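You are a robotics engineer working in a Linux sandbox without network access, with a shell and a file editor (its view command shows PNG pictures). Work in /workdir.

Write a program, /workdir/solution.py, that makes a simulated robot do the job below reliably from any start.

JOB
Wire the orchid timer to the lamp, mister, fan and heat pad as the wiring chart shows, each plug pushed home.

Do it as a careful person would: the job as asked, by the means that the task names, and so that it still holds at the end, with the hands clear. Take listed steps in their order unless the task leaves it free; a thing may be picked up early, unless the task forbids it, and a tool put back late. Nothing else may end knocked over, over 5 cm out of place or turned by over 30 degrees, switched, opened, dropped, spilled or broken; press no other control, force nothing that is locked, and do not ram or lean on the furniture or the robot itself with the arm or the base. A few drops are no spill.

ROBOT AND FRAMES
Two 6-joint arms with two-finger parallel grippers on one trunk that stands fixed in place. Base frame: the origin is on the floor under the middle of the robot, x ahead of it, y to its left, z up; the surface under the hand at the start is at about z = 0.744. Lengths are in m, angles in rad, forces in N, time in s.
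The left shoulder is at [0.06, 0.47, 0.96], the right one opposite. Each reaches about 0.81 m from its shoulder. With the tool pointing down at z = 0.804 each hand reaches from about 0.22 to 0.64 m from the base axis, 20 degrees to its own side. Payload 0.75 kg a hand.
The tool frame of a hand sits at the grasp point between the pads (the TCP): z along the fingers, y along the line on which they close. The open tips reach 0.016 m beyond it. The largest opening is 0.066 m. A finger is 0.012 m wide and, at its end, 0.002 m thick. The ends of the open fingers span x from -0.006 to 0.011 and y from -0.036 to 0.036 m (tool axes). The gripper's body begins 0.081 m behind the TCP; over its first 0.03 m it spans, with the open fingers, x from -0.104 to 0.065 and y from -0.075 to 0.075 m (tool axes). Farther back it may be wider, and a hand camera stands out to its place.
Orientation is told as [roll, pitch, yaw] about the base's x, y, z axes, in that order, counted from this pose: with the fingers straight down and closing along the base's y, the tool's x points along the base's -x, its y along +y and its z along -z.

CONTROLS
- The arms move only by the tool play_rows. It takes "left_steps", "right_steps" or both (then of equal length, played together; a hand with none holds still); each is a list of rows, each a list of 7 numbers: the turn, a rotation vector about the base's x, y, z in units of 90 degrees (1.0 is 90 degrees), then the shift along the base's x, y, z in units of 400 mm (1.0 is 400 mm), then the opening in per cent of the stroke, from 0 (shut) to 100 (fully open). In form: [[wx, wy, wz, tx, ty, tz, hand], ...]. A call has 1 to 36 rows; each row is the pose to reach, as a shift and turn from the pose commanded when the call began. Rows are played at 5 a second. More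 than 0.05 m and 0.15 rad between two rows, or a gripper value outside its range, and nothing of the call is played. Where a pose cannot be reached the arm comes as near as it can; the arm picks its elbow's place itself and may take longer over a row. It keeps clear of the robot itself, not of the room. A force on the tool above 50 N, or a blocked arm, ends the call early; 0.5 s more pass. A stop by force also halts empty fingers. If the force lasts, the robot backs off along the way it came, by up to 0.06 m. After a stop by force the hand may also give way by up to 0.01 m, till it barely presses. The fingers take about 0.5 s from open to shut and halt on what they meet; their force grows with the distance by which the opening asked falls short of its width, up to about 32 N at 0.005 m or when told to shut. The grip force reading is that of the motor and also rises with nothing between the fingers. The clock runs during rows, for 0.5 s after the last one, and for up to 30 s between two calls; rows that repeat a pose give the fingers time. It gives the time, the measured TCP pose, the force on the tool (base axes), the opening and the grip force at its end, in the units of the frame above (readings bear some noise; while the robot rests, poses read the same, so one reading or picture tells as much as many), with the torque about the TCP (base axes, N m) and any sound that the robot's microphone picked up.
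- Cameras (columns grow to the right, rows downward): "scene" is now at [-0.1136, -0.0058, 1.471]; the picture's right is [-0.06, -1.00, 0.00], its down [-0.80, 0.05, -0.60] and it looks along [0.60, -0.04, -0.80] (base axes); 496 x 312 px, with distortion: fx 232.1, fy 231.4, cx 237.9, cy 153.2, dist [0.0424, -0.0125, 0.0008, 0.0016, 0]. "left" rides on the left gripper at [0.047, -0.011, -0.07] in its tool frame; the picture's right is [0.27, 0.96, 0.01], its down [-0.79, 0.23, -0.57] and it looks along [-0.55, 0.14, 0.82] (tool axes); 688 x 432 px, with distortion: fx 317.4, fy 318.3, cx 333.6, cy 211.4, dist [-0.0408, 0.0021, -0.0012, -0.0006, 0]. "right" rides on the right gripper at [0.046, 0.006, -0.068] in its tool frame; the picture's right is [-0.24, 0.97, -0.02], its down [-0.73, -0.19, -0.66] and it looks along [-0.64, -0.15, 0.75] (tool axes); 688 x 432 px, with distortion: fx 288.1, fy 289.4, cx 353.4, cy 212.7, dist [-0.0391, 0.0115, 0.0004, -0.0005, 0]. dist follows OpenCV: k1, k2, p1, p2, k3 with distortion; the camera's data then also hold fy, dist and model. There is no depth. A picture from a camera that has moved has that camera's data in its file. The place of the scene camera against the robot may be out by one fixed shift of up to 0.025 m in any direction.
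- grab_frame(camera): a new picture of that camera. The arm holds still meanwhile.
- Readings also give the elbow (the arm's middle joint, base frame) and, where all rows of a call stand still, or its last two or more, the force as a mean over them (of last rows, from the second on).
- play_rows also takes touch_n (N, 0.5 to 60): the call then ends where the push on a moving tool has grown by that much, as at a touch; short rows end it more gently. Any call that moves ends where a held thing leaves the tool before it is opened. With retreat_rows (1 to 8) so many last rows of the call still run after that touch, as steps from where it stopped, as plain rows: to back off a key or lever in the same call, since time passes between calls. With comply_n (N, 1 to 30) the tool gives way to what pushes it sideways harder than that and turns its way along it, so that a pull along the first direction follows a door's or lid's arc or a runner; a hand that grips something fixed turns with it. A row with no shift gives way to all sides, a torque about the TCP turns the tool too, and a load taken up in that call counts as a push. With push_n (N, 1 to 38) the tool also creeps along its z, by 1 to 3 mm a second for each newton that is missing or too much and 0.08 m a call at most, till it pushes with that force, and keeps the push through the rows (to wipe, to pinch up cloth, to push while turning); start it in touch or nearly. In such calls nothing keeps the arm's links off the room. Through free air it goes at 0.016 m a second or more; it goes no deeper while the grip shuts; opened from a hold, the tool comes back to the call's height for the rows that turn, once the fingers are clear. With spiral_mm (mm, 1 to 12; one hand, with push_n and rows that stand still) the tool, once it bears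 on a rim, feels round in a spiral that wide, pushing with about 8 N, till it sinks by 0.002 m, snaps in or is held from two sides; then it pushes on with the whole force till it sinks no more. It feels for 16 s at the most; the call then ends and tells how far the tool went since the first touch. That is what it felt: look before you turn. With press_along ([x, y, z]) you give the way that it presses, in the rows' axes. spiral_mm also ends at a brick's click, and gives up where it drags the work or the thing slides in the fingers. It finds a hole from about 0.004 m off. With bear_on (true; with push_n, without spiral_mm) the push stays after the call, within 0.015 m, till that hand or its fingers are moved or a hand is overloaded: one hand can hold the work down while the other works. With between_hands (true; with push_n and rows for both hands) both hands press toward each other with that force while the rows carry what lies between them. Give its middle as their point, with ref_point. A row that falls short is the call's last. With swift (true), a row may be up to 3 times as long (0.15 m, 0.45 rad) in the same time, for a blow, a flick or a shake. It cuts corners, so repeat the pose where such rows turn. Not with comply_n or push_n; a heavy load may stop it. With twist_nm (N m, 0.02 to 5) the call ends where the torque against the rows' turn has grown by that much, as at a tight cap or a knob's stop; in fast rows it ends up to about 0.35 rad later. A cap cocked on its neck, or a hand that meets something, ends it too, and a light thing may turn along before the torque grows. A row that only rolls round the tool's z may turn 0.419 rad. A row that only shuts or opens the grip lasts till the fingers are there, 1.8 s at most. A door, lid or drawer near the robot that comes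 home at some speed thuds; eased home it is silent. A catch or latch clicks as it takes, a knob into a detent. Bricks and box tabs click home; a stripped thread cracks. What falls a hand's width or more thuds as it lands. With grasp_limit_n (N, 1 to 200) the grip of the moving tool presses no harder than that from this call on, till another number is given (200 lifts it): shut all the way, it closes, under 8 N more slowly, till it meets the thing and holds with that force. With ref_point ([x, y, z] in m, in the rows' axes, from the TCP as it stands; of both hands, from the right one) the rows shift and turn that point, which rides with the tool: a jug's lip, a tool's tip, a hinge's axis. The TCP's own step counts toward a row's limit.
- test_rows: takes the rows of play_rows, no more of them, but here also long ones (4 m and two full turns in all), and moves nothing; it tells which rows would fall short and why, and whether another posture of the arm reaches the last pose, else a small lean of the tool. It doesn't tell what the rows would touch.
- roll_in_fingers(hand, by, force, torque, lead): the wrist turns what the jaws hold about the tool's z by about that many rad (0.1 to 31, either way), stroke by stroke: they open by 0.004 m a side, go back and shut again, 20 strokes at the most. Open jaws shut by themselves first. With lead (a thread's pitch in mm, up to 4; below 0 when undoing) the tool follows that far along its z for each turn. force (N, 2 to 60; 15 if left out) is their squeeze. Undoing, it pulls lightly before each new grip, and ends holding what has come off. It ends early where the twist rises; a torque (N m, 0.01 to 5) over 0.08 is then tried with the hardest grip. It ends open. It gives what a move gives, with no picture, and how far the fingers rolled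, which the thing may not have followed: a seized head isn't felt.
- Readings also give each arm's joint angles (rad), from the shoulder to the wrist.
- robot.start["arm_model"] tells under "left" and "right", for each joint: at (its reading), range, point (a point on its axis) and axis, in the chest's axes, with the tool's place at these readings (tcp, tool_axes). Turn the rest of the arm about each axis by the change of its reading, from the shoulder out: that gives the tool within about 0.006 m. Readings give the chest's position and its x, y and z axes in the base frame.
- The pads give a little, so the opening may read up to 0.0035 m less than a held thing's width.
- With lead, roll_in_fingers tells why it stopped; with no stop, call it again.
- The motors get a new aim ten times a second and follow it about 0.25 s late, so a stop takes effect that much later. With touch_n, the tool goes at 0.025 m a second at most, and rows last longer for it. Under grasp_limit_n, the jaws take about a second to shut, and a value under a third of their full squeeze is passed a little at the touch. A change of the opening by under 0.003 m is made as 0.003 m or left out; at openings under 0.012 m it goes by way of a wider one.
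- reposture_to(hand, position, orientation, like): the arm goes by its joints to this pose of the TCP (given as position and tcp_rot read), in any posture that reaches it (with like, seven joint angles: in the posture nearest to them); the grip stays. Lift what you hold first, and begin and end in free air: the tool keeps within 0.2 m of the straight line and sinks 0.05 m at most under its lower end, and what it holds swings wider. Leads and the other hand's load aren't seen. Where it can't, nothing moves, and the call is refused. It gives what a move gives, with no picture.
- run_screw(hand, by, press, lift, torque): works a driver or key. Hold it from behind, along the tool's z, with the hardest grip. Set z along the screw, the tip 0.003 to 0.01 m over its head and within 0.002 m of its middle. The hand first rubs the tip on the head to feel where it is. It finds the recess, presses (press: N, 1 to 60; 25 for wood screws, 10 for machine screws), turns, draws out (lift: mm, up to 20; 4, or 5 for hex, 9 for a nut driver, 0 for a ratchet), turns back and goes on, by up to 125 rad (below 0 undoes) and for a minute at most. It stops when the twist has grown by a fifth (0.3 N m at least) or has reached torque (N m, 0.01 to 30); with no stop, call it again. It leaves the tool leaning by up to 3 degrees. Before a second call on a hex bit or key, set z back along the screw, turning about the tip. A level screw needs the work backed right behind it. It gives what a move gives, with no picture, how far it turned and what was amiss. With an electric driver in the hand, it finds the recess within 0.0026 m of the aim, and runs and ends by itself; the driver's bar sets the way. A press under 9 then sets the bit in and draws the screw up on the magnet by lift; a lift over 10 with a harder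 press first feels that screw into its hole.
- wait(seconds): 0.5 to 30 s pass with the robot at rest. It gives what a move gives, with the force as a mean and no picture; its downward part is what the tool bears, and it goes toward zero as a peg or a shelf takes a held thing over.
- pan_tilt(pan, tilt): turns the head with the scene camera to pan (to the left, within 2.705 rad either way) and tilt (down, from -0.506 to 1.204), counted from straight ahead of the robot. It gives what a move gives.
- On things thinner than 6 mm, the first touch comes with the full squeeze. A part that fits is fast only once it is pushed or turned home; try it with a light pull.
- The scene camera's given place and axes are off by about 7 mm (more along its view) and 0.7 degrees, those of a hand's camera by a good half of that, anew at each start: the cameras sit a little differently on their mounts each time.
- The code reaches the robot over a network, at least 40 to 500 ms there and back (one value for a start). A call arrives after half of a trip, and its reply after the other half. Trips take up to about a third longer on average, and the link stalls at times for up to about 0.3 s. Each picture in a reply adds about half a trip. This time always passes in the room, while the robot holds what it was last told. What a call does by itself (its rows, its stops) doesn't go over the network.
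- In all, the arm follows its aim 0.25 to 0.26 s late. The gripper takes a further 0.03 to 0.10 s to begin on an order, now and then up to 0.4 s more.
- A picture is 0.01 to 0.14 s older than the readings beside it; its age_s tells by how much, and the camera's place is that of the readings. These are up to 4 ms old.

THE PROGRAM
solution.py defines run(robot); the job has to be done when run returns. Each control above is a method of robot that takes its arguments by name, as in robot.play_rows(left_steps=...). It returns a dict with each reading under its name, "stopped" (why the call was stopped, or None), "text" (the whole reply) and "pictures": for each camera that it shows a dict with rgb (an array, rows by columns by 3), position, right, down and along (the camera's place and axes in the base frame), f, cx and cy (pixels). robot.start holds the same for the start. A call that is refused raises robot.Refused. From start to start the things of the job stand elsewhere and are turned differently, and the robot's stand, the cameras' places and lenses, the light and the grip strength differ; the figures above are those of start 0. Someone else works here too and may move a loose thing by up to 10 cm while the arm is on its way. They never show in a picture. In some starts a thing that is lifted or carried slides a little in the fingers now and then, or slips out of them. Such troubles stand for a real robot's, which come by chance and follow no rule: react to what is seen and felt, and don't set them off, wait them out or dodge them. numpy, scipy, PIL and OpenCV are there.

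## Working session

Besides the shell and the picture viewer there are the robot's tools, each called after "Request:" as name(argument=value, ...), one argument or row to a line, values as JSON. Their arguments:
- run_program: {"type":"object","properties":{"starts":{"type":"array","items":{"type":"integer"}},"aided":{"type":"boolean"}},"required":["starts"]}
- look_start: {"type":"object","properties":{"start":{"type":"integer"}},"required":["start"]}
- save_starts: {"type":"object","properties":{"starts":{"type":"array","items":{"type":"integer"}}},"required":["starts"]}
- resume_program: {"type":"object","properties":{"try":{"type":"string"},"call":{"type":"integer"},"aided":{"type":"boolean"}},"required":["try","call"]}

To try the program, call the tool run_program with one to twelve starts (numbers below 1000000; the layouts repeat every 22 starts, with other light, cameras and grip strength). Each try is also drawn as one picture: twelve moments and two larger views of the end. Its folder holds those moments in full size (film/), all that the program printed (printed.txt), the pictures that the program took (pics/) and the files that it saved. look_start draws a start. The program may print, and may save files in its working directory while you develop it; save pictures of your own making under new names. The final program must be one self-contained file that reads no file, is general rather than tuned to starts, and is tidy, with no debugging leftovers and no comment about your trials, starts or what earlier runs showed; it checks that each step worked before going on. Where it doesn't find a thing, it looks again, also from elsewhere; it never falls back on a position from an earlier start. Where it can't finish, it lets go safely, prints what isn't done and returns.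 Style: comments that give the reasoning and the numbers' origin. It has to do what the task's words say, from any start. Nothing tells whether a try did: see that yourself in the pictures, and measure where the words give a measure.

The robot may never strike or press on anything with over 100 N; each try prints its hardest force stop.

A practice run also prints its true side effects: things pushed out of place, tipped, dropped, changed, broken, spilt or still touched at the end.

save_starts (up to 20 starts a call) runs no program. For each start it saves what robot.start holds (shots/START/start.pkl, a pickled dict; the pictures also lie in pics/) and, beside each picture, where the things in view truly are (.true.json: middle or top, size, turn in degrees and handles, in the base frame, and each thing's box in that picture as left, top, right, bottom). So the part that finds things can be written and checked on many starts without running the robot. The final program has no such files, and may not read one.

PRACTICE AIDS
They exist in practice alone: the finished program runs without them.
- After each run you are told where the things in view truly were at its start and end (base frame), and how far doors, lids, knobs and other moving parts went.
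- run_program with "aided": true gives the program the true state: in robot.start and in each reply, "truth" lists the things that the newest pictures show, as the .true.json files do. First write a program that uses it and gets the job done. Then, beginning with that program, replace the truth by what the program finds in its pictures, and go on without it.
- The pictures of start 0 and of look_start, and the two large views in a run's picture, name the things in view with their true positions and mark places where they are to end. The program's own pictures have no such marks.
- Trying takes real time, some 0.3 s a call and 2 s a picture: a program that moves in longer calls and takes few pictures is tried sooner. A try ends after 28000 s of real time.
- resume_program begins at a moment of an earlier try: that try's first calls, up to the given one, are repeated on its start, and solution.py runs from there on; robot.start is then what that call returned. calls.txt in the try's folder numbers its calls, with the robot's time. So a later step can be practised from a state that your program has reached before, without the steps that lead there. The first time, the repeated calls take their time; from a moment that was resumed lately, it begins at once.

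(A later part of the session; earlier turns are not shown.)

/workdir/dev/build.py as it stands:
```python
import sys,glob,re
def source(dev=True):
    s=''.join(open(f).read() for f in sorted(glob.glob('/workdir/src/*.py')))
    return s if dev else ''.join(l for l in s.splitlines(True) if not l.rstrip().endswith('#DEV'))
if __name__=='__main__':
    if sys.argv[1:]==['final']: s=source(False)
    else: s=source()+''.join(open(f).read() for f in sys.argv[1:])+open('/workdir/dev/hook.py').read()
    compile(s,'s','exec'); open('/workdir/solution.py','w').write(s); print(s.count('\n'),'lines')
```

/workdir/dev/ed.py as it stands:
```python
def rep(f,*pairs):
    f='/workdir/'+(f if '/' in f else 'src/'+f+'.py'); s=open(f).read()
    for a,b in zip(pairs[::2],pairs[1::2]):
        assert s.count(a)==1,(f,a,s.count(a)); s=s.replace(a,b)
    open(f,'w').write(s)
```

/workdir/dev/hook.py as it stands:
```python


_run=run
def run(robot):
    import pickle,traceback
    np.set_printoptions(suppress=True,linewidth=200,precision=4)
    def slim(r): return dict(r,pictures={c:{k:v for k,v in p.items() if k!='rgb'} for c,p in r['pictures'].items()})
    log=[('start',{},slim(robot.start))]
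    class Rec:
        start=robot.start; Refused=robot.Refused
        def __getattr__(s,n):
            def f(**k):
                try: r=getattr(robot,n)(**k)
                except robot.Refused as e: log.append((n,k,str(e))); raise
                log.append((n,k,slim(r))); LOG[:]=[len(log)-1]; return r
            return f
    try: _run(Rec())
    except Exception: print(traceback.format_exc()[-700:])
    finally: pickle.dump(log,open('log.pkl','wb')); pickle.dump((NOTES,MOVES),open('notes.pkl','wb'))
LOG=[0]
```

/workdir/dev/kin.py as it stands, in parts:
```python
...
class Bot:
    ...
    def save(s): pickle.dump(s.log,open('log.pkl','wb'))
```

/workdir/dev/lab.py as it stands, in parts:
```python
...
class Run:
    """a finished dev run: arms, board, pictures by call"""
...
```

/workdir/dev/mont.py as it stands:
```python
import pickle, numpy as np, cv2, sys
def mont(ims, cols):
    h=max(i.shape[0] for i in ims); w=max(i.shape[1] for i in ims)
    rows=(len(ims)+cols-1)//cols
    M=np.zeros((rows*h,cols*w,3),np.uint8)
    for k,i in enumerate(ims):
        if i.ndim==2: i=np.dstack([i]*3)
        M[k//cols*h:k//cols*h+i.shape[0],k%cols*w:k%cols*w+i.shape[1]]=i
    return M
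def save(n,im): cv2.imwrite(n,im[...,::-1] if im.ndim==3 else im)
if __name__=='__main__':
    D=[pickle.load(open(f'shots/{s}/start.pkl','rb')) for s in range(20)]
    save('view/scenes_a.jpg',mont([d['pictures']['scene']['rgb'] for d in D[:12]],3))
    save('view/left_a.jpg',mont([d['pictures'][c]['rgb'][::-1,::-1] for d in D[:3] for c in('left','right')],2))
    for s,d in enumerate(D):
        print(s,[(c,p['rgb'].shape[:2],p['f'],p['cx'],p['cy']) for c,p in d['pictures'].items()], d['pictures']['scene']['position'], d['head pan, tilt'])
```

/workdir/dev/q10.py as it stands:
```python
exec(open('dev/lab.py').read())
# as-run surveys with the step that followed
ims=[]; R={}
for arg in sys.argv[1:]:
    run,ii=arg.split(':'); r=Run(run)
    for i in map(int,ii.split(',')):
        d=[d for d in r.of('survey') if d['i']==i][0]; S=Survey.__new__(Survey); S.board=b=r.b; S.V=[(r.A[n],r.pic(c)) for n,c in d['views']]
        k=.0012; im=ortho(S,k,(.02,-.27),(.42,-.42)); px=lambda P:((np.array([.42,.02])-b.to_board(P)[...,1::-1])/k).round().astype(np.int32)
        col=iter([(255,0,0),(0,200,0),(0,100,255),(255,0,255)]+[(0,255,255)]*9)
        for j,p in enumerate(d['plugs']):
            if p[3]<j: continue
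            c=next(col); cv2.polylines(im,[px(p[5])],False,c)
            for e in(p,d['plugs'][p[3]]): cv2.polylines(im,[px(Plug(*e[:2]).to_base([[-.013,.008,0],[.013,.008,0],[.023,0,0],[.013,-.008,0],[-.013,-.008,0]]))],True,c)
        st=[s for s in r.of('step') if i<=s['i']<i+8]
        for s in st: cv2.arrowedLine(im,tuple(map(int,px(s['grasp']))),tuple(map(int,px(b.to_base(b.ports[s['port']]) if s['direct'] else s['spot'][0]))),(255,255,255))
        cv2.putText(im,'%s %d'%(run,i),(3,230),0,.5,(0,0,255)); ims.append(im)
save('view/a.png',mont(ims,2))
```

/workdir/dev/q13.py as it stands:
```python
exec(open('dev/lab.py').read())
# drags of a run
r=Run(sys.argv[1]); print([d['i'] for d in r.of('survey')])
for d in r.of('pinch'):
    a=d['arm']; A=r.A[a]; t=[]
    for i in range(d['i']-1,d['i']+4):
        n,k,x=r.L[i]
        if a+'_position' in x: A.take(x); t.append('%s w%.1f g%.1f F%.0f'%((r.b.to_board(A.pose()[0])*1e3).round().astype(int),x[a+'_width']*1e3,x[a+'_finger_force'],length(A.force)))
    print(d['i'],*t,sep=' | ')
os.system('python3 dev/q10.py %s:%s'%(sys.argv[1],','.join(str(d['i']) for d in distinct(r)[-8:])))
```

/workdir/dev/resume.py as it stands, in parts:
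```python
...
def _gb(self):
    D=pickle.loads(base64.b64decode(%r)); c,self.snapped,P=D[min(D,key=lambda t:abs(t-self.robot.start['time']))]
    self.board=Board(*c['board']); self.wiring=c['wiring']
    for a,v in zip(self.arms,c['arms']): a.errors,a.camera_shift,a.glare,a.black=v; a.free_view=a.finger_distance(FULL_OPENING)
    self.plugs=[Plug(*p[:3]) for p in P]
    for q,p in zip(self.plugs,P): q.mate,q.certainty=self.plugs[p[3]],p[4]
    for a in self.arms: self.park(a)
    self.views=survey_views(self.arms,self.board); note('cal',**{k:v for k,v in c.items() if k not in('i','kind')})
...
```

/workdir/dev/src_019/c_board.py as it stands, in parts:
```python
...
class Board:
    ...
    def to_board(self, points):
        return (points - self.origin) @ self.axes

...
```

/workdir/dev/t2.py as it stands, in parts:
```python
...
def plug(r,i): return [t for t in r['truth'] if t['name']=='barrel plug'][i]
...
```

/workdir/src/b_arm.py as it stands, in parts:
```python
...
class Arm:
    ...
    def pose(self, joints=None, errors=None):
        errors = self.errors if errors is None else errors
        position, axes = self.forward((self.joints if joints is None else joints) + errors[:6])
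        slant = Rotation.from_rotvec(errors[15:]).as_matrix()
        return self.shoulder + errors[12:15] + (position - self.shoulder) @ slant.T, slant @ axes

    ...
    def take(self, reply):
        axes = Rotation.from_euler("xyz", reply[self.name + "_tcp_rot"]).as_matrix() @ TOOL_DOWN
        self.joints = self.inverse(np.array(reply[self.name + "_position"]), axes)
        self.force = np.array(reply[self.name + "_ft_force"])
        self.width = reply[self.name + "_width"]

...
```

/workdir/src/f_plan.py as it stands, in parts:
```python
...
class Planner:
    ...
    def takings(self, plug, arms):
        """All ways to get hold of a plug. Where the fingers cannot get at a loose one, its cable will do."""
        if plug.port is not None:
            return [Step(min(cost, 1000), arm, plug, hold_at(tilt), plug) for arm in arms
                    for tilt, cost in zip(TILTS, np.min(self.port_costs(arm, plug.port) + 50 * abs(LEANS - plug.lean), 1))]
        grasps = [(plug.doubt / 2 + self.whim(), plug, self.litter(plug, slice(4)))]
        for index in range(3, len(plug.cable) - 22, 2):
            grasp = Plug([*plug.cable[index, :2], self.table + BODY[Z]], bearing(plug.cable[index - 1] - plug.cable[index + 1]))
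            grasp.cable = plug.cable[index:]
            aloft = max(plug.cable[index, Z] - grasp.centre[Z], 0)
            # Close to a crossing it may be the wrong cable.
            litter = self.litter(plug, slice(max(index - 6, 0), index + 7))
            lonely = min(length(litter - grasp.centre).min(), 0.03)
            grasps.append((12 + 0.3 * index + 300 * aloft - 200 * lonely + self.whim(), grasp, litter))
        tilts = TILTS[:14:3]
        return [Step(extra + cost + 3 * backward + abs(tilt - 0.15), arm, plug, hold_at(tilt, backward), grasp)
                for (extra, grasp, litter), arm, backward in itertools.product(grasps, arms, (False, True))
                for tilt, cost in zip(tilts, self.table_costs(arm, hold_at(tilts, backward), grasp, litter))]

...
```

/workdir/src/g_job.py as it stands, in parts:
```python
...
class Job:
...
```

Request:
resume_program(
  try="020_start1",
  call=280,
  aided=true,
)

```text
start 1: the program ran to its end; ended at 993 s after 213 calls; force stops 6, the hardest at 54 N; side effects: none; picture: runs/024_start1/film.png
truly, at the start (base frame, m): black lead middle [0.308, 0.165, 0.74]; barrel plug middle [0.379, 0.254, 0.742], turned 124.0 degrees; barrel plug middle [0.436, 0.185, 0.742], turned 99.0 degrees; black lead middle [0.36, 0.115, 0.741]; barrel plug middle [0.448, 0.222, 0.742], turned 124.0 degrees; barrel plug middle [0.483, 0.092, 0.742], turned 104.0 degrees; black lead middle [0.315, -0.094, 0.738]; barrel plug middle [0.397, -0.022, 0.742], turned 124.0 degrees; barrel plug middle [0.437, -0.059, 0.742], turned 118.0 degrees; black lead middle [0.409, -0.131, 0.741]; barrel plug middle [0.528, -0.199, 0.742], turned 49.0 degrees; barrel plug middle [0.449, -0.227, 0.742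], turned 53.0 degrees; perch middle [0.377, 0.424, 0.754], turned -71.0 degrees; perch middle [0.36, 0.474, 0.754], turned -71.0 degrees
truly, at the end (base frame, m): black lead middle [0.417, 0.178, 0.752]; barrel plug middle [0.482, 0.335, 0.769], turned 98.0 degrees; barrel plug middle [0.518, 0.036, 0.769], turned 95.0 degrees; black lead middle [0.381, 0.208, 0.741]; barrel plug middle [0.337, 0.162, 0.744], turned -103.0 degrees; barrel plug middle [0.419, 0.086, 0.742], turned 50.0 degrees; black lead middle [0.427, -0.121, 0.751]; barrel plug middle [0.529, -0.038, 0.769], turned 98.0 degrees; barrel plug middle [0.546, -0.166, 0.769], turned 98.0 degrees; black lead middle [0.461, -0.162, 0.756]; barrel plug middle [0.524, -0.002, 0.77], turned 98.0 degrees; barrel plug middle [0.566, -0.3, 0.77], turned 97.0 degrees; perch middle [0.36, 0.474, 0.754], turned -71.0 degrees; perch middle [0.343, 0.524, 0.754], turned -71.0 degrees; perch middle [0.377, 0.424, 0.754], turned -71.0 degrees; nectar bottle middle [0.458, 0.567, 0.821], turned 70.0 degrees
16 l drag; Looking again: the left arm was stopped: stopped in row 2 (left hand): the held thing left the tool; the commanded pose is now the measured one.
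38 l drag; 60 l drag; Looking again: the left arm was stopped: stopped in row 11 (left hand): the force on the tool passed its limit at 54 N (the readings are from after the stop); the commanded pose is now the measured one.
Looking again: the left arm was stopped: stopped in row 5 (left hand): the force on the tool passed its limit at 50 N (the readings are from after the stop); the commanded pose is now the measured one.
Looking again: the left arm was stopped: stopped in row 5 (left hand): the force on the tool passed its limit at 50 N (the readings are from after the stop); the commanded pose is now the measured one.
Looking again: the left arm was stopped: stopped in row 4 (left hand): the force on the tool passed its limit at 50 N (the readings are from after the stop); the commanded pose is now the measured one.
Looking again: the left arm was stopped: stopped in row 5 (left hand): the force on the tool passed its limit at 50 N (the readings are from after the stop); the commanded pose is now the measured one.
Looking again: the left arm was stopped: stopped in row 4 (left hand): the force on the tool passed its limit at 50 N (the readings are from after the stop); the commanded pose is now the measured one.
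109 l shift; Looking again: a plug was not where it had been seen.
140 l shift; Looking again: a plug was not where it had been seen.
173 l shift; enough
```

```bash
cd /workdir && python3 dev/q13.py 024s1; python3 - <<'E'
exec(open('dev/lab.py').read())
r=Run('024s1'); A=r.A['left']
for i in range(60,84):
    n,k,x=r.L[i]
    if 'left_position' in x: A.take(x); print(i,n[:4],len(k.get('left_steps',[])),(r.b.to_board(A.pose()[0])*1e3).round(),A.force.round(),round(A.width*1e3,1),A.joints.round(2),(x['stopped'] or '')[:18])
E
```

```text
[16, 38, 60, 106, 137, 169, 212]
22 | [-155  122  -17] w4.3 g0.1 F4 | [-154  122  -12] w3.5 g3.1 F5 | [-154  121  -12] w21.3 g0.1 F3 | [-154  116   42] w21.3 g0.1 F5
44 | [-152  127  -17] w3.5 g3.5 F0 | [-150  122    5] w3.5 g4.0 F6 | [-173   15    5] w3.5 g4.2 F14 | [-174   16   -9] w3.5 g3.7 F4
66 | [-134   83  -16] w3.0 g2.0 F9 | [-133   82   -1] w3.0 g1.1 F6 | [-201  102    1] w2.7 g1.2 F9 | [-203  106  -16] w3.0 g1.3 F6
61 play 0 [-225.  456.  302.] [ 1. -2. -3.] 65.9 [ 0.16 -0.55  2.04 -0.    1.65  0.16] 
62 play 22 [-134.   82.   33.] [-4.  7.  2.] 20.8 [ 0.92  0.63  1.55 -0.19  0.78  0.81] 
63 play 5 [-134.   84.   -5.] [ 1. -0.  4.] 20.8 [ 0.92  0.7   1.56 -0.21  0.69  0.83] 
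64 play 2 [-135.   83.  -17.] [-9.  9.  8.] 20.8 [ 0.93  0.73  1.56 -0.22  0.68  0.84] 
65 play 3 [-134.   83.  -16.] [-5.  6.  5.] 3.0 [ 0.93  0.73  1.55 -0.22  0.68  0.84] 
67 play 2 [-133.   82.   -1.] [ 2. -3. -5.] 3.0 [ 0.93  0.7   1.55 -0.21  0.71  0.83] 
68 play 10 [-201.  102.    1.] [ 6. -5. -5.] 2.7 [ 1.03  0.57  1.8  -0.24  0.59  0.87] 
69 play 2 [-203.  106.  -16.] [-1.  5.  3.] 3.0 [ 1.03  0.61  1.81 -0.26  0.56  0.89] 
70 play 3 [-199.  112.  -16.] [-5. 13. 16.] 18.6 [ 1.02  0.6   1.81 -0.26  0.58  0.87] 
71 play 4 [-200.  116.   33.] [ 3. -3. -6.] 20.8 [ 1.02  0.48  1.82 -0.23  0.69  0.84] 
72 play 14 [-135.  197.  148.] [ 4. -1. -8.] 65.9 [ 0.82  0.39  1.54 -0.2   1.39  0.3 ] stopped in row 11 
73 play 15 [-132.  211.  147.] [  3.  -3. -10.] 65.9 [ 0.78  0.34  1.61 -0.18  1.33  0.43] stopped in row 5 (
74 play 15 [-130.  219.  149.] [  5.  -4. -10.] 65.9 [ 0.76  0.3   1.67 -0.16  1.28  0.53] stopped in row 5 (
75 play 14 [-131.  226.  152.] [ 3. -3. -8.] 65.9 [ 0.74  0.27  1.7  -0.15  1.25  0.61] stopped in row 4 (
76 play 14 [-133.  230.  155.] [  4.  -5. -11.] 65.9 [ 0.73  0.23  1.75 -0.13  1.22  0.69] stopped in row 5 (
77 play 14 [-135.  234.  156.] [  6.  -6. -11.] 65.9 [ 0.72  0.2   1.78 -0.12  1.19  0.75] stopped in row 4 (
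78 play 14 [-224.  459.  308.] [ 2.  0. -4.] 65.6 [ 0.15 -0.55  2.02 -0.01  1.67  0.11] 
79 repo 0 [-224.  457.  304.] [ 1. -1.  3.] 65.6 [ 0.15 -0.55  2.04  0.    1.65  0.15] 
80 play 15 [-267.  169.  221.] [-6.  8. -1.] 65.6 [ 1.05  0.39  1.35  0.    1.9  -0.04] 
82 play 11 [-159.  359.  222.] [ 7. -4.  0.] 65.6 [ 0.57  0.09  1.78 -0.23  1.72 -0.49] 
```

View /workdir/view/a.png

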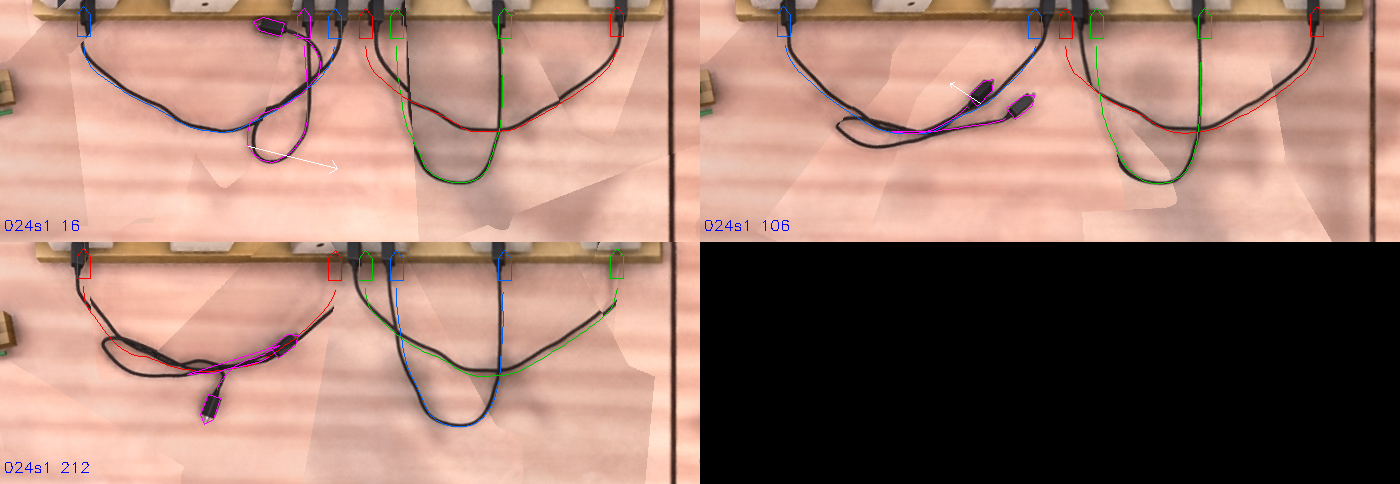

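```bash
cd /workdir && sed -n '70,80p' runs/024_start1/calls.txt | cut -c1-80; ls runs/024_start1/film; cp solution.py dev/_keep.py; cat > solution.py <<'E'
def run(robot):
    robot.pan_tilt(pan=0.4, tilt=0.95)
    robot.grab_frame(camera="scene"); robot.grab_frame(camera="left")
E
```

```text
70 153.3 s play_rows
71 154.4 s play_rows
72 155.5 s play_rows
73 156.6 s play_rows
74 158.5 s play_rows
75 160.0 s play_rows
76 161.5 s play_rows
77 166.3 s play_rows
78 166.5 s grab_frame
79 168.7 s play_rows
80 169.0 s grab_frame
00_523s.png
01_551s.png
02_582s.png
03_616s.png
04_651s.png
05_686s.png
06_765s.png
07_807s.png
08_851s.png
09_901s.png
10_949s.png
11_993s.png
```

Request:
resume_program(
  try="024_start1",
  call=72,
  aided=true,
)

```text
start 1: the program ran to its end; ended at 158 s after 3 calls; force stops 0; side effects: timer lead a is still touched; picture: runs/025_start1/film.png
truly, at the start (base frame, m): black lead middle [0.308, 0.165, 0.74]; barrel plug middle [0.379, 0.254, 0.742], turned 124.0 degrees; barrel plug middle [0.436, 0.185, 0.742], turned 99.0 degrees; black lead middle [0.36, 0.115, 0.741]; barrel plug middle [0.448, 0.222, 0.742], turned 124.0 degrees; barrel plug middle [0.483, 0.092, 0.742], turned 104.0 degrees; black lead middle [0.315, -0.094, 0.738]; barrel plug middle [0.397, -0.022, 0.742], turned 124.0 degrees; barrel plug middle [0.437, -0.059, 0.742], turned 118.0 degrees; black lead middle [0.409, -0.131, 0.741]; barrel plug middle [0.528, -0.199, 0.742], turned 49.0 degrees; barrel plug middle [0.449, -0.227, 0.742], turned 53.0 degrees; perch middle [0.377, 0.424, 0.754], turned -71.0 degrees; perch middle [0.36, 0.474, 0.754], turned -71.0 degrees
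truly, at the end (base frame, m): black lead middle [0.308, 0.165, 0.74]; barrel plug middle [0.379, 0.254, 0.742], turned 124.0 degrees; barrel plug middle [0.436, 0.185, 0.742], turned 99.0 degrees; black lead middle [0.36, 0.115, 0.741]; barrel plug middle [0.448, 0.222, 0.742], turned 124.0 degrees; barrel plug middle [0.483, 0.092, 0.742], turned 104.0 degrees; black lead middle [0.315, -0.092, 0.738]; barrel plug middle [0.396, -0.019, 0.742], turned 117.0 degrees; barrel plug middle [0.437, -0.059, 0.742], turned 118.0 degrees; black lead middle [0.39, -0.083, 0.747]; barrel plug middle [0.522, -0.002, 0.77], turned 97.0 degrees; barrel plug middle [0.451, -0.227, 0.742], turned 43.0 degrees; wiring chart middle [0.791, 0.053, 0.864], turned -82.0 degrees; perch middle [0.36, 0.474, 0.754], turned -71.0 degrees; perch middle [0.343, 0.524, 0.754], turned -71.0 degrees; perch middle [0.377, 0.424, 0.754], turned -71.0 degrees
```

```bash
cd /workdir && cp dev/_keep.py solution.py; python3 - <<'E'
exec(open('dev/lab.py').read())
F=sorted(glob.glob('runs/025_start1/pics/*.png')); print(F)
s=cv2.imread([f for f in F if 'scene' in f][-1])[...,::-1]; l=cv2.imread([f for f in F if 'left' in f][-1])[::-1,::-1,::-1]
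s=cv2.resize(s[90:234,150:379],(688,432),interpolation=cv2.INTER_CUBIC)
save('view/a.png',(255*(np.hstack([s,l])/255.)**.7).astype(np.uint8))
E
```

```text
['runs/025_start1/pics/094_scene.png', 'runs/025_start1/pics/095_left.png']
```

View /workdir/view/a.png

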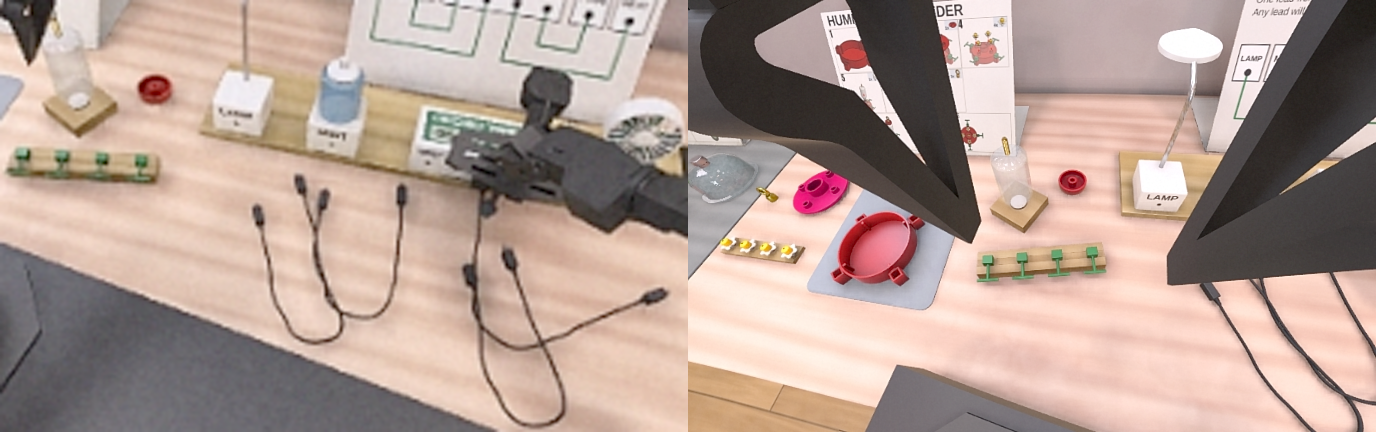

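```bash
cd /workdir && sed -n '350,354p' runs/024_start1/calls.txt | cut -c1-120; cat > solution.py <<'E'
def run(robot):
    robot.pan_tilt(pan=0.4, tilt=0.95)
    robot.grab_frame(camera="scene"); robot.grab_frame(camera="left")
E
```

```text
350 681.0 s play_rows
351 682.5 s play_rows
352 686.2 s play_rows
353 687.9 s play_rows
354 689.6 s play_rows
```

Request:
resume_program(
  try="024_start1",
  call=352,
  aided=true,
)

```text
start 1: the program ran to its end; ended at 689 s after 3 calls; force stops 1, the hardest at 54 N; side effects: timer lead is still touched; picture: runs/026_start1/film.png
truly, at the start (base frame, m): black lead middle [0.308, 0.165, 0.74]; barrel plug middle [0.379, 0.254, 0.742], turned 124.0 degrees; barrel plug middle [0.436, 0.185, 0.742], turned 99.0 degrees; black lead middle [0.36, 0.115, 0.741]; barrel plug middle [0.448, 0.222, 0.742], turned 124.0 degrees; barrel plug middle [0.483, 0.092, 0.742], turned 104.0 degrees; black lead middle [0.315, -0.094, 0.738]; barrel plug middle [0.397, -0.022, 0.742], turned 124.0 degrees; barrel plug middle [0.437, -0.059, 0.742], turned 118.0 degrees; black lead middle [0.409, -0.131, 0.741]; barrel plug middle [0.528, -0.199, 0.742], turned 49.0 degrees; barrel plug middle [0.449, -0.227, 0.742], turned 53.0 degrees; perch middle [0.377, 0.424, 0.754], turned -71.0 degrees; perch middle [0.36, 0.474, 0.754], turned -71.0 degrees
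truly, at the end (base frame, m): black lead middle [0.431, 0.176, 0.8]; barrel plug middle [0.482, 0.334, 0.769], turned 101.0 degrees; barrel plug middle [0.518, 0.036, 0.77], turned 94.0 degrees; black lead middle [0.413, 0.134, 0.842]; barrel plug middle [0.473, 0.099, 0.789], turned -10.0 degrees; barrel plug middle [0.512, 0.074, 0.772], turned 91.0 degrees; black lead middle [0.427, -0.121, 0.751]; barrel plug middle [0.529, -0.038, 0.769], turned 98.0 degrees; barrel plug middle [0.546, -0.166, 0.769], turned 98.0 degrees; black lead middle [0.461, -0.162, 0.756]; barrel plug middle [0.524, -0.002, 0.77], turned 98.0 degrees; barrel plug middle [0.566, -0.3, 0.77], turned 97.0 degrees; perch middle [0.377, 0.424, 0.754], turned -71.0 degrees; perch middle [0.36, 0.474, 0.754], turned -71.0 degrees; perch block middle [0.364, 0.503, 0.745], turned -71.0 degrees; perch middle [0.343, 0.524, 0.754], turned -71.0 degrees
```

```bash
cd /workdir && cp dev/_keep.py solution.py; python3 - <<'E'
exec(open('dev/lab.py').read())
F=sorted(glob.glob('runs/026_start1/pics/*.png')); print(F)
s=cv2.imread([f for f in F if 'scene' in f][-1])[...,::-1]; l=cv2.imread([f for f in F if 'left' in f][-1])[::-1,::-1,::-1]
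s=cv2.resize(s[70:214,150:379],(688,432),interpolation=cv2.INTER_CUBIC)
save('view/a.png',(255*(np.hstack([s,l])/255.)**.7).astype(np.uint8))
E
```

```text
['runs/026_start1/pics/403_scene.png', 'runs/026_start1/pics/404_left.png']
```

View /workdir/view/a.png

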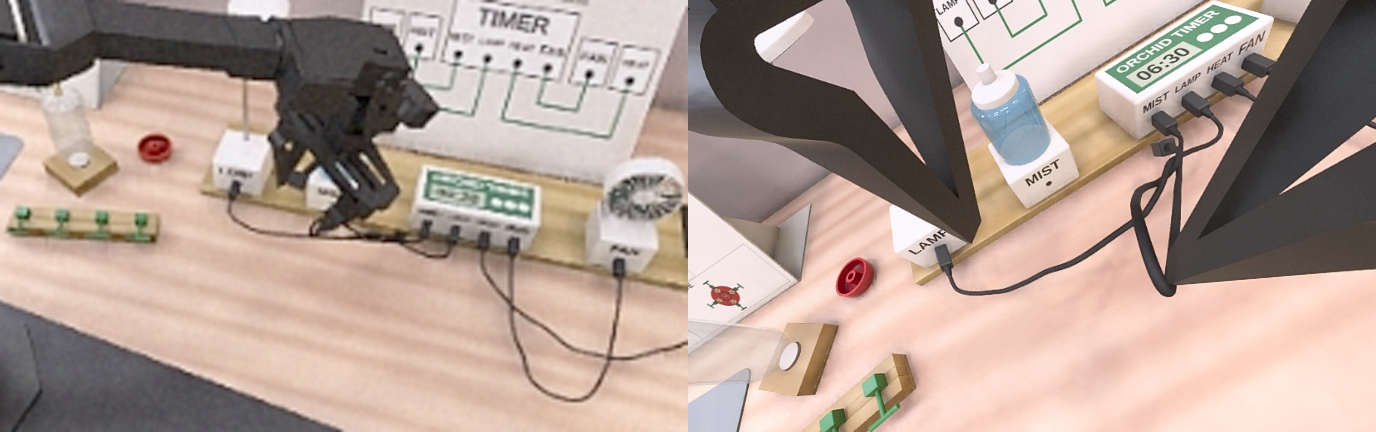

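```bash
cd /workdir && python3 - <<'E'
exec(open('dev/ed.py').read())
rep('f_plan','range(3, len(plug.cable) - 22, 2)','range(3, len(plug.cable) // 2 - 3, 2)')
E
python3 dev/resume.py 7 020s1:254 020s1:290 020s13:303 020s18:234
```

```text
1849 lines
020s1 call 244
020s1 call 280
020s13 call 293
020s18 call 224
```

Request:
resume_program(
  try="020_start1",
  call=280,
  aided=true,
)

```text
start 1: the program ran to its end; ended at 1114 s after 267 calls; force stops 0; side effects: none; picture: runs/027_start1/film.png
truly, at the start (base frame, m): black lead middle [0.308, 0.165, 0.74]; barrel plug middle [0.379, 0.254, 0.742], turned 124.0 degrees; barrel plug middle [0.436, 0.185, 0.742], turned 99.0 degrees; black lead middle [0.36, 0.115, 0.741]; barrel plug middle [0.448, 0.222, 0.742], turned 124.0 degrees; barrel plug middle [0.483, 0.092, 0.742], turned 104.0 degrees; black lead middle [0.315, -0.094, 0.738]; barrel plug middle [0.397, -0.022, 0.742], turned 124.0 degrees; barrel plug middle [0.437, -0.059, 0.742], turned 118.0 degrees; black lead middle [0.409, -0.131, 0.741]; barrel plug middle [0.528, -0.199, 0.742], turned 49.0 degrees; barrel plug middle [0.449, -0.227, 0.742], turned 53.0 degrees; perch middle [0.377, 0.424, 0.754], turned -71.0 degrees; perch middle [0.36, 0.474, 0.754], turned -71.0 degrees
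truly, at the end (base frame, m): black lead middle [0.42, 0.178, 0.753]; barrel plug middle [0.482, 0.334, 0.769], turned 99.0 degrees; barrel plug middle [0.518, 0.036, 0.769], turned 96.0 degrees; black lead middle [0.411, 0.143, 0.762]; barrel plug middle [0.497, 0.2, 0.769], turned 99.0 degrees; barrel plug middle [0.514, 0.072, 0.769], turned 96.0 degrees; black lead middle [0.427, -0.121, 0.751]; barrel plug middle [0.529, -0.038, 0.769], turned 98.0 degrees; barrel plug middle [0.546, -0.166, 0.769], turned 98.0 degrees; black lead middle [0.461, -0.162, 0.756]; barrel plug middle [0.524, -0.002, 0.77], turned 98.0 degrees; barrel plug middle [0.566, -0.3, 0.77], turned 97.0 degrees; perch middle [0.36, 0.474, 0.754], turned -71.0 degrees; perch middle [0.343, 0.524, 0.754], turned -71.0 degrees; perch middle [0.377, 0.424, 0.754], turned -71.0 degrees; perch block middle [0.364, 0.503, 0.745], turned -71.0 degrees
16 l drag; 38 l drag; 61 l drag; 89 l drag; Looking again: the left arm was stopped: stopped in row 1 (left hand): the held thing left the tool; the commanded pose is now the measured one.
126 l drag; 166 l 1; 217 l 2; All eight plugs are home, as the chart shows.
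```

```bash
cd /workdir && python3 dev/q13.py 027s1
```

```text
[16, 38, 61, 89, 126, 163, 214, 266]
22 | [-143  132  -18] w2.7 g1.9 F13 | [-145  134   -2] w1.9 g0.0 F11 | [-206   46   -3] w1.9 g0.1 F9 | [-207   47  -18] w1.9 g0.1 F4
45 | [-147  126  -13] w3.0 g0.3 F10 | [-147  132   -1] w3.0 g0.0 F9 | [-209   46   -2] w3.0 g0.1 F10 | [-210   46  -15] w3.0 g0.1 F9
68 | [-151   65  -17] w3.5 g4.1 F3 | [-149   59    6] w3.5 g4.1 F6 | [-219   94    8] w3.5 g3.9 F11 | [-219   96   -7] w3.5 g4.1 F2
94 | [-62  47 -17] w3.8 g3.4 F5 | [-63  47 -15] w3.5 g3.3 F5 | [-63  47 -15] w21.3 g0.1 F2 | [-61  41  50] w21.3 g0.1 F14
132 | [-65  46 -16] w3.5 g4.8 F11 | [-68  47  -3] w3.5 g4.8 F11 | [-144  113   -1] w3.5 g4.6 F11 | [-145  114  -13] w3.5 g5.0 F7
```

View /workdir/view/a.png

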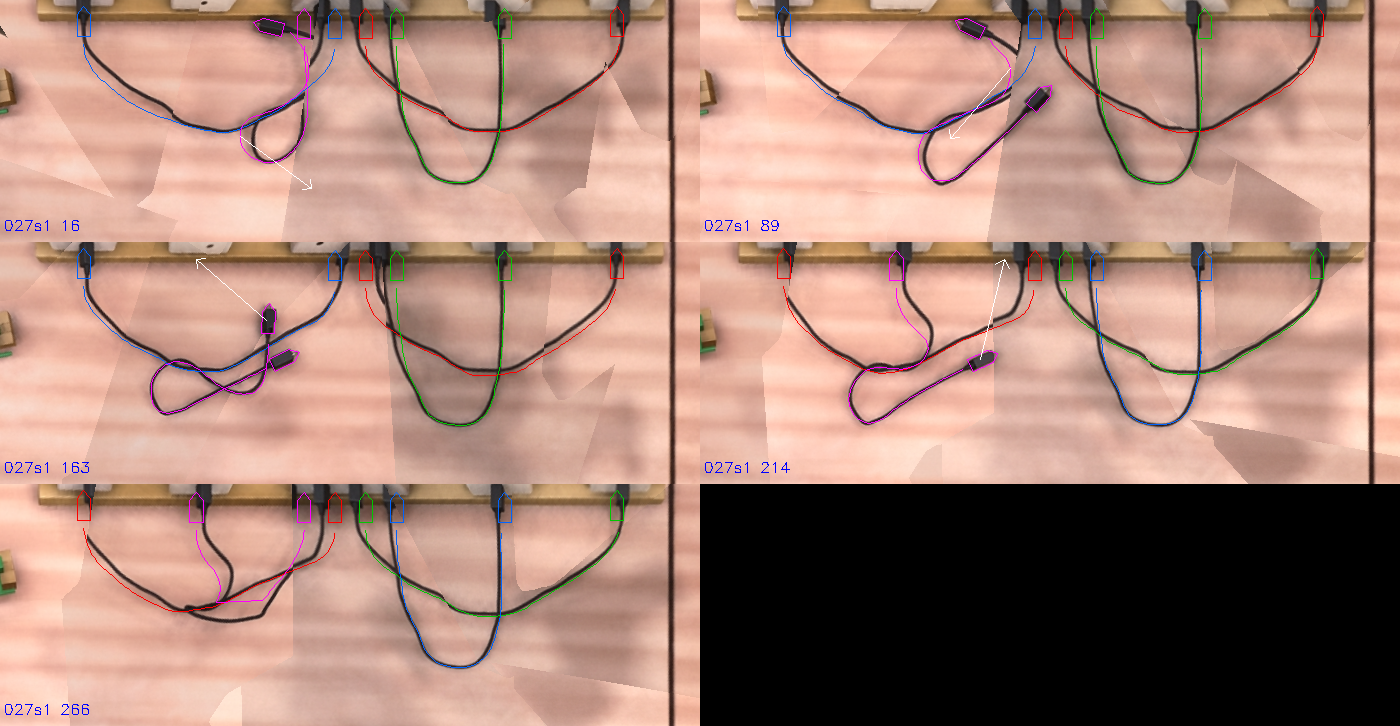

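```bash
cd /workdir; cat > dev/_mis.py <<'E'

def _gb2(self):
    _gb(self); self.wiring=[(2,1),(3,0),(4,6),(5,7)]; self.snapped.pop(3)
Job.get_bearings=_gb2
E
python3 dev/resume.py 10 020s12:999 dev/_mis.py
```

```text
1853 lines
020s12 call 282
```

Request:
resume_program(
  try="020_start12",
  call=282,
  aided=true,
)

```text
start 12: the program ran to its end; ended at 1031 s after 213 calls; force stops 0; side effects: none; picture: runs/028_start12/film.png
truly, at the start (base frame, m): black lead middle [0.277, 0.265, 0.74]; barrel plug middle [0.379, 0.324, 0.744], turned 93.0 degrees; barrel plug middle [0.399, 0.256, 0.744], turned 114.0 degrees; black lead middle [0.311, 0.008, 0.74]; barrel plug middle [0.385, 0.106, 0.744], turned 124.0 degrees; barrel plug middle [0.43, 0.04, 0.744], turned 124.0 degrees; black lead middle [0.313, -0.036, 0.742]; barrel plug middle [0.441, -0.021, 0.744], turned 94.0 degrees; barrel plug middle [0.415, -0.069, 0.744], turned 86.0 degrees; black lead middle [0.288, -0.28, 0.74]; barrel plug middle [0.4, -0.264, 0.744], turned 114.0 degrees; barrel plug middle [0.398, -0.325, 0.744], turned 83.0 degrees; ant moat middle [0.399, 0.449, 0.746], turned 138.0 degrees; perch middle [0.28, 0.454, 0.756], turned -79.0 degrees; nectar bottle middle [0.455, 0.537, 0.818], turned 109.0 degrees; perch middle [0.27, 0.507, 0.756], turned -79.0 degrees
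truly, at the end (base frame, m): black lead middle [0.39, 0.163, 0.759]; barrel plug middle [0.451, 0.325, 0.772], turned 100.0 degrees; barrel plug middle [0.497, 0.028, 0.771], turned 100.0 degrees; black lead middle [0.37, 0.111, 0.752]; barrel plug middle [0.471, 0.192, 0.772], turned 100.0 degrees; barrel plug middle [0.492, 0.066, 0.771], turned 99.0 degrees; black lead middle [0.437, -0.193, 0.756]; barrel plug middle [0.51, -0.047, 0.772], turned 100.0 degrees; barrel plug middle [0.553, -0.306, 0.772], turned 99.0 degrees; black lead middle [0.408, -0.101, 0.754]; barrel plug middle [0.504, -0.009, 0.772], turned 100.0 degrees; barrel plug middle [0.53, -0.173, 0.772], turned 99.0 degrees; perch middle [0.28, 0.454, 0.756], turned -79.0 degrees; perch middle [0.27, 0.507, 0.756], turned -79.0 degrees; perch middle [0.259, 0.561, 0.756], turned -79.0 degrees; perch block middle [0.278, 0.537, 0.747], turned -79.0 degrees
21 r pull; 55 l pull; 90 l 3; 124 r 6; 162 r 7; All eight plugs are home, as the chart shows.
```

```bash
cd /workdir && python3 dev/build.py && rm -rf dev/src_029 && cp -r src dev/src_029
```

```text
1823 lines
```

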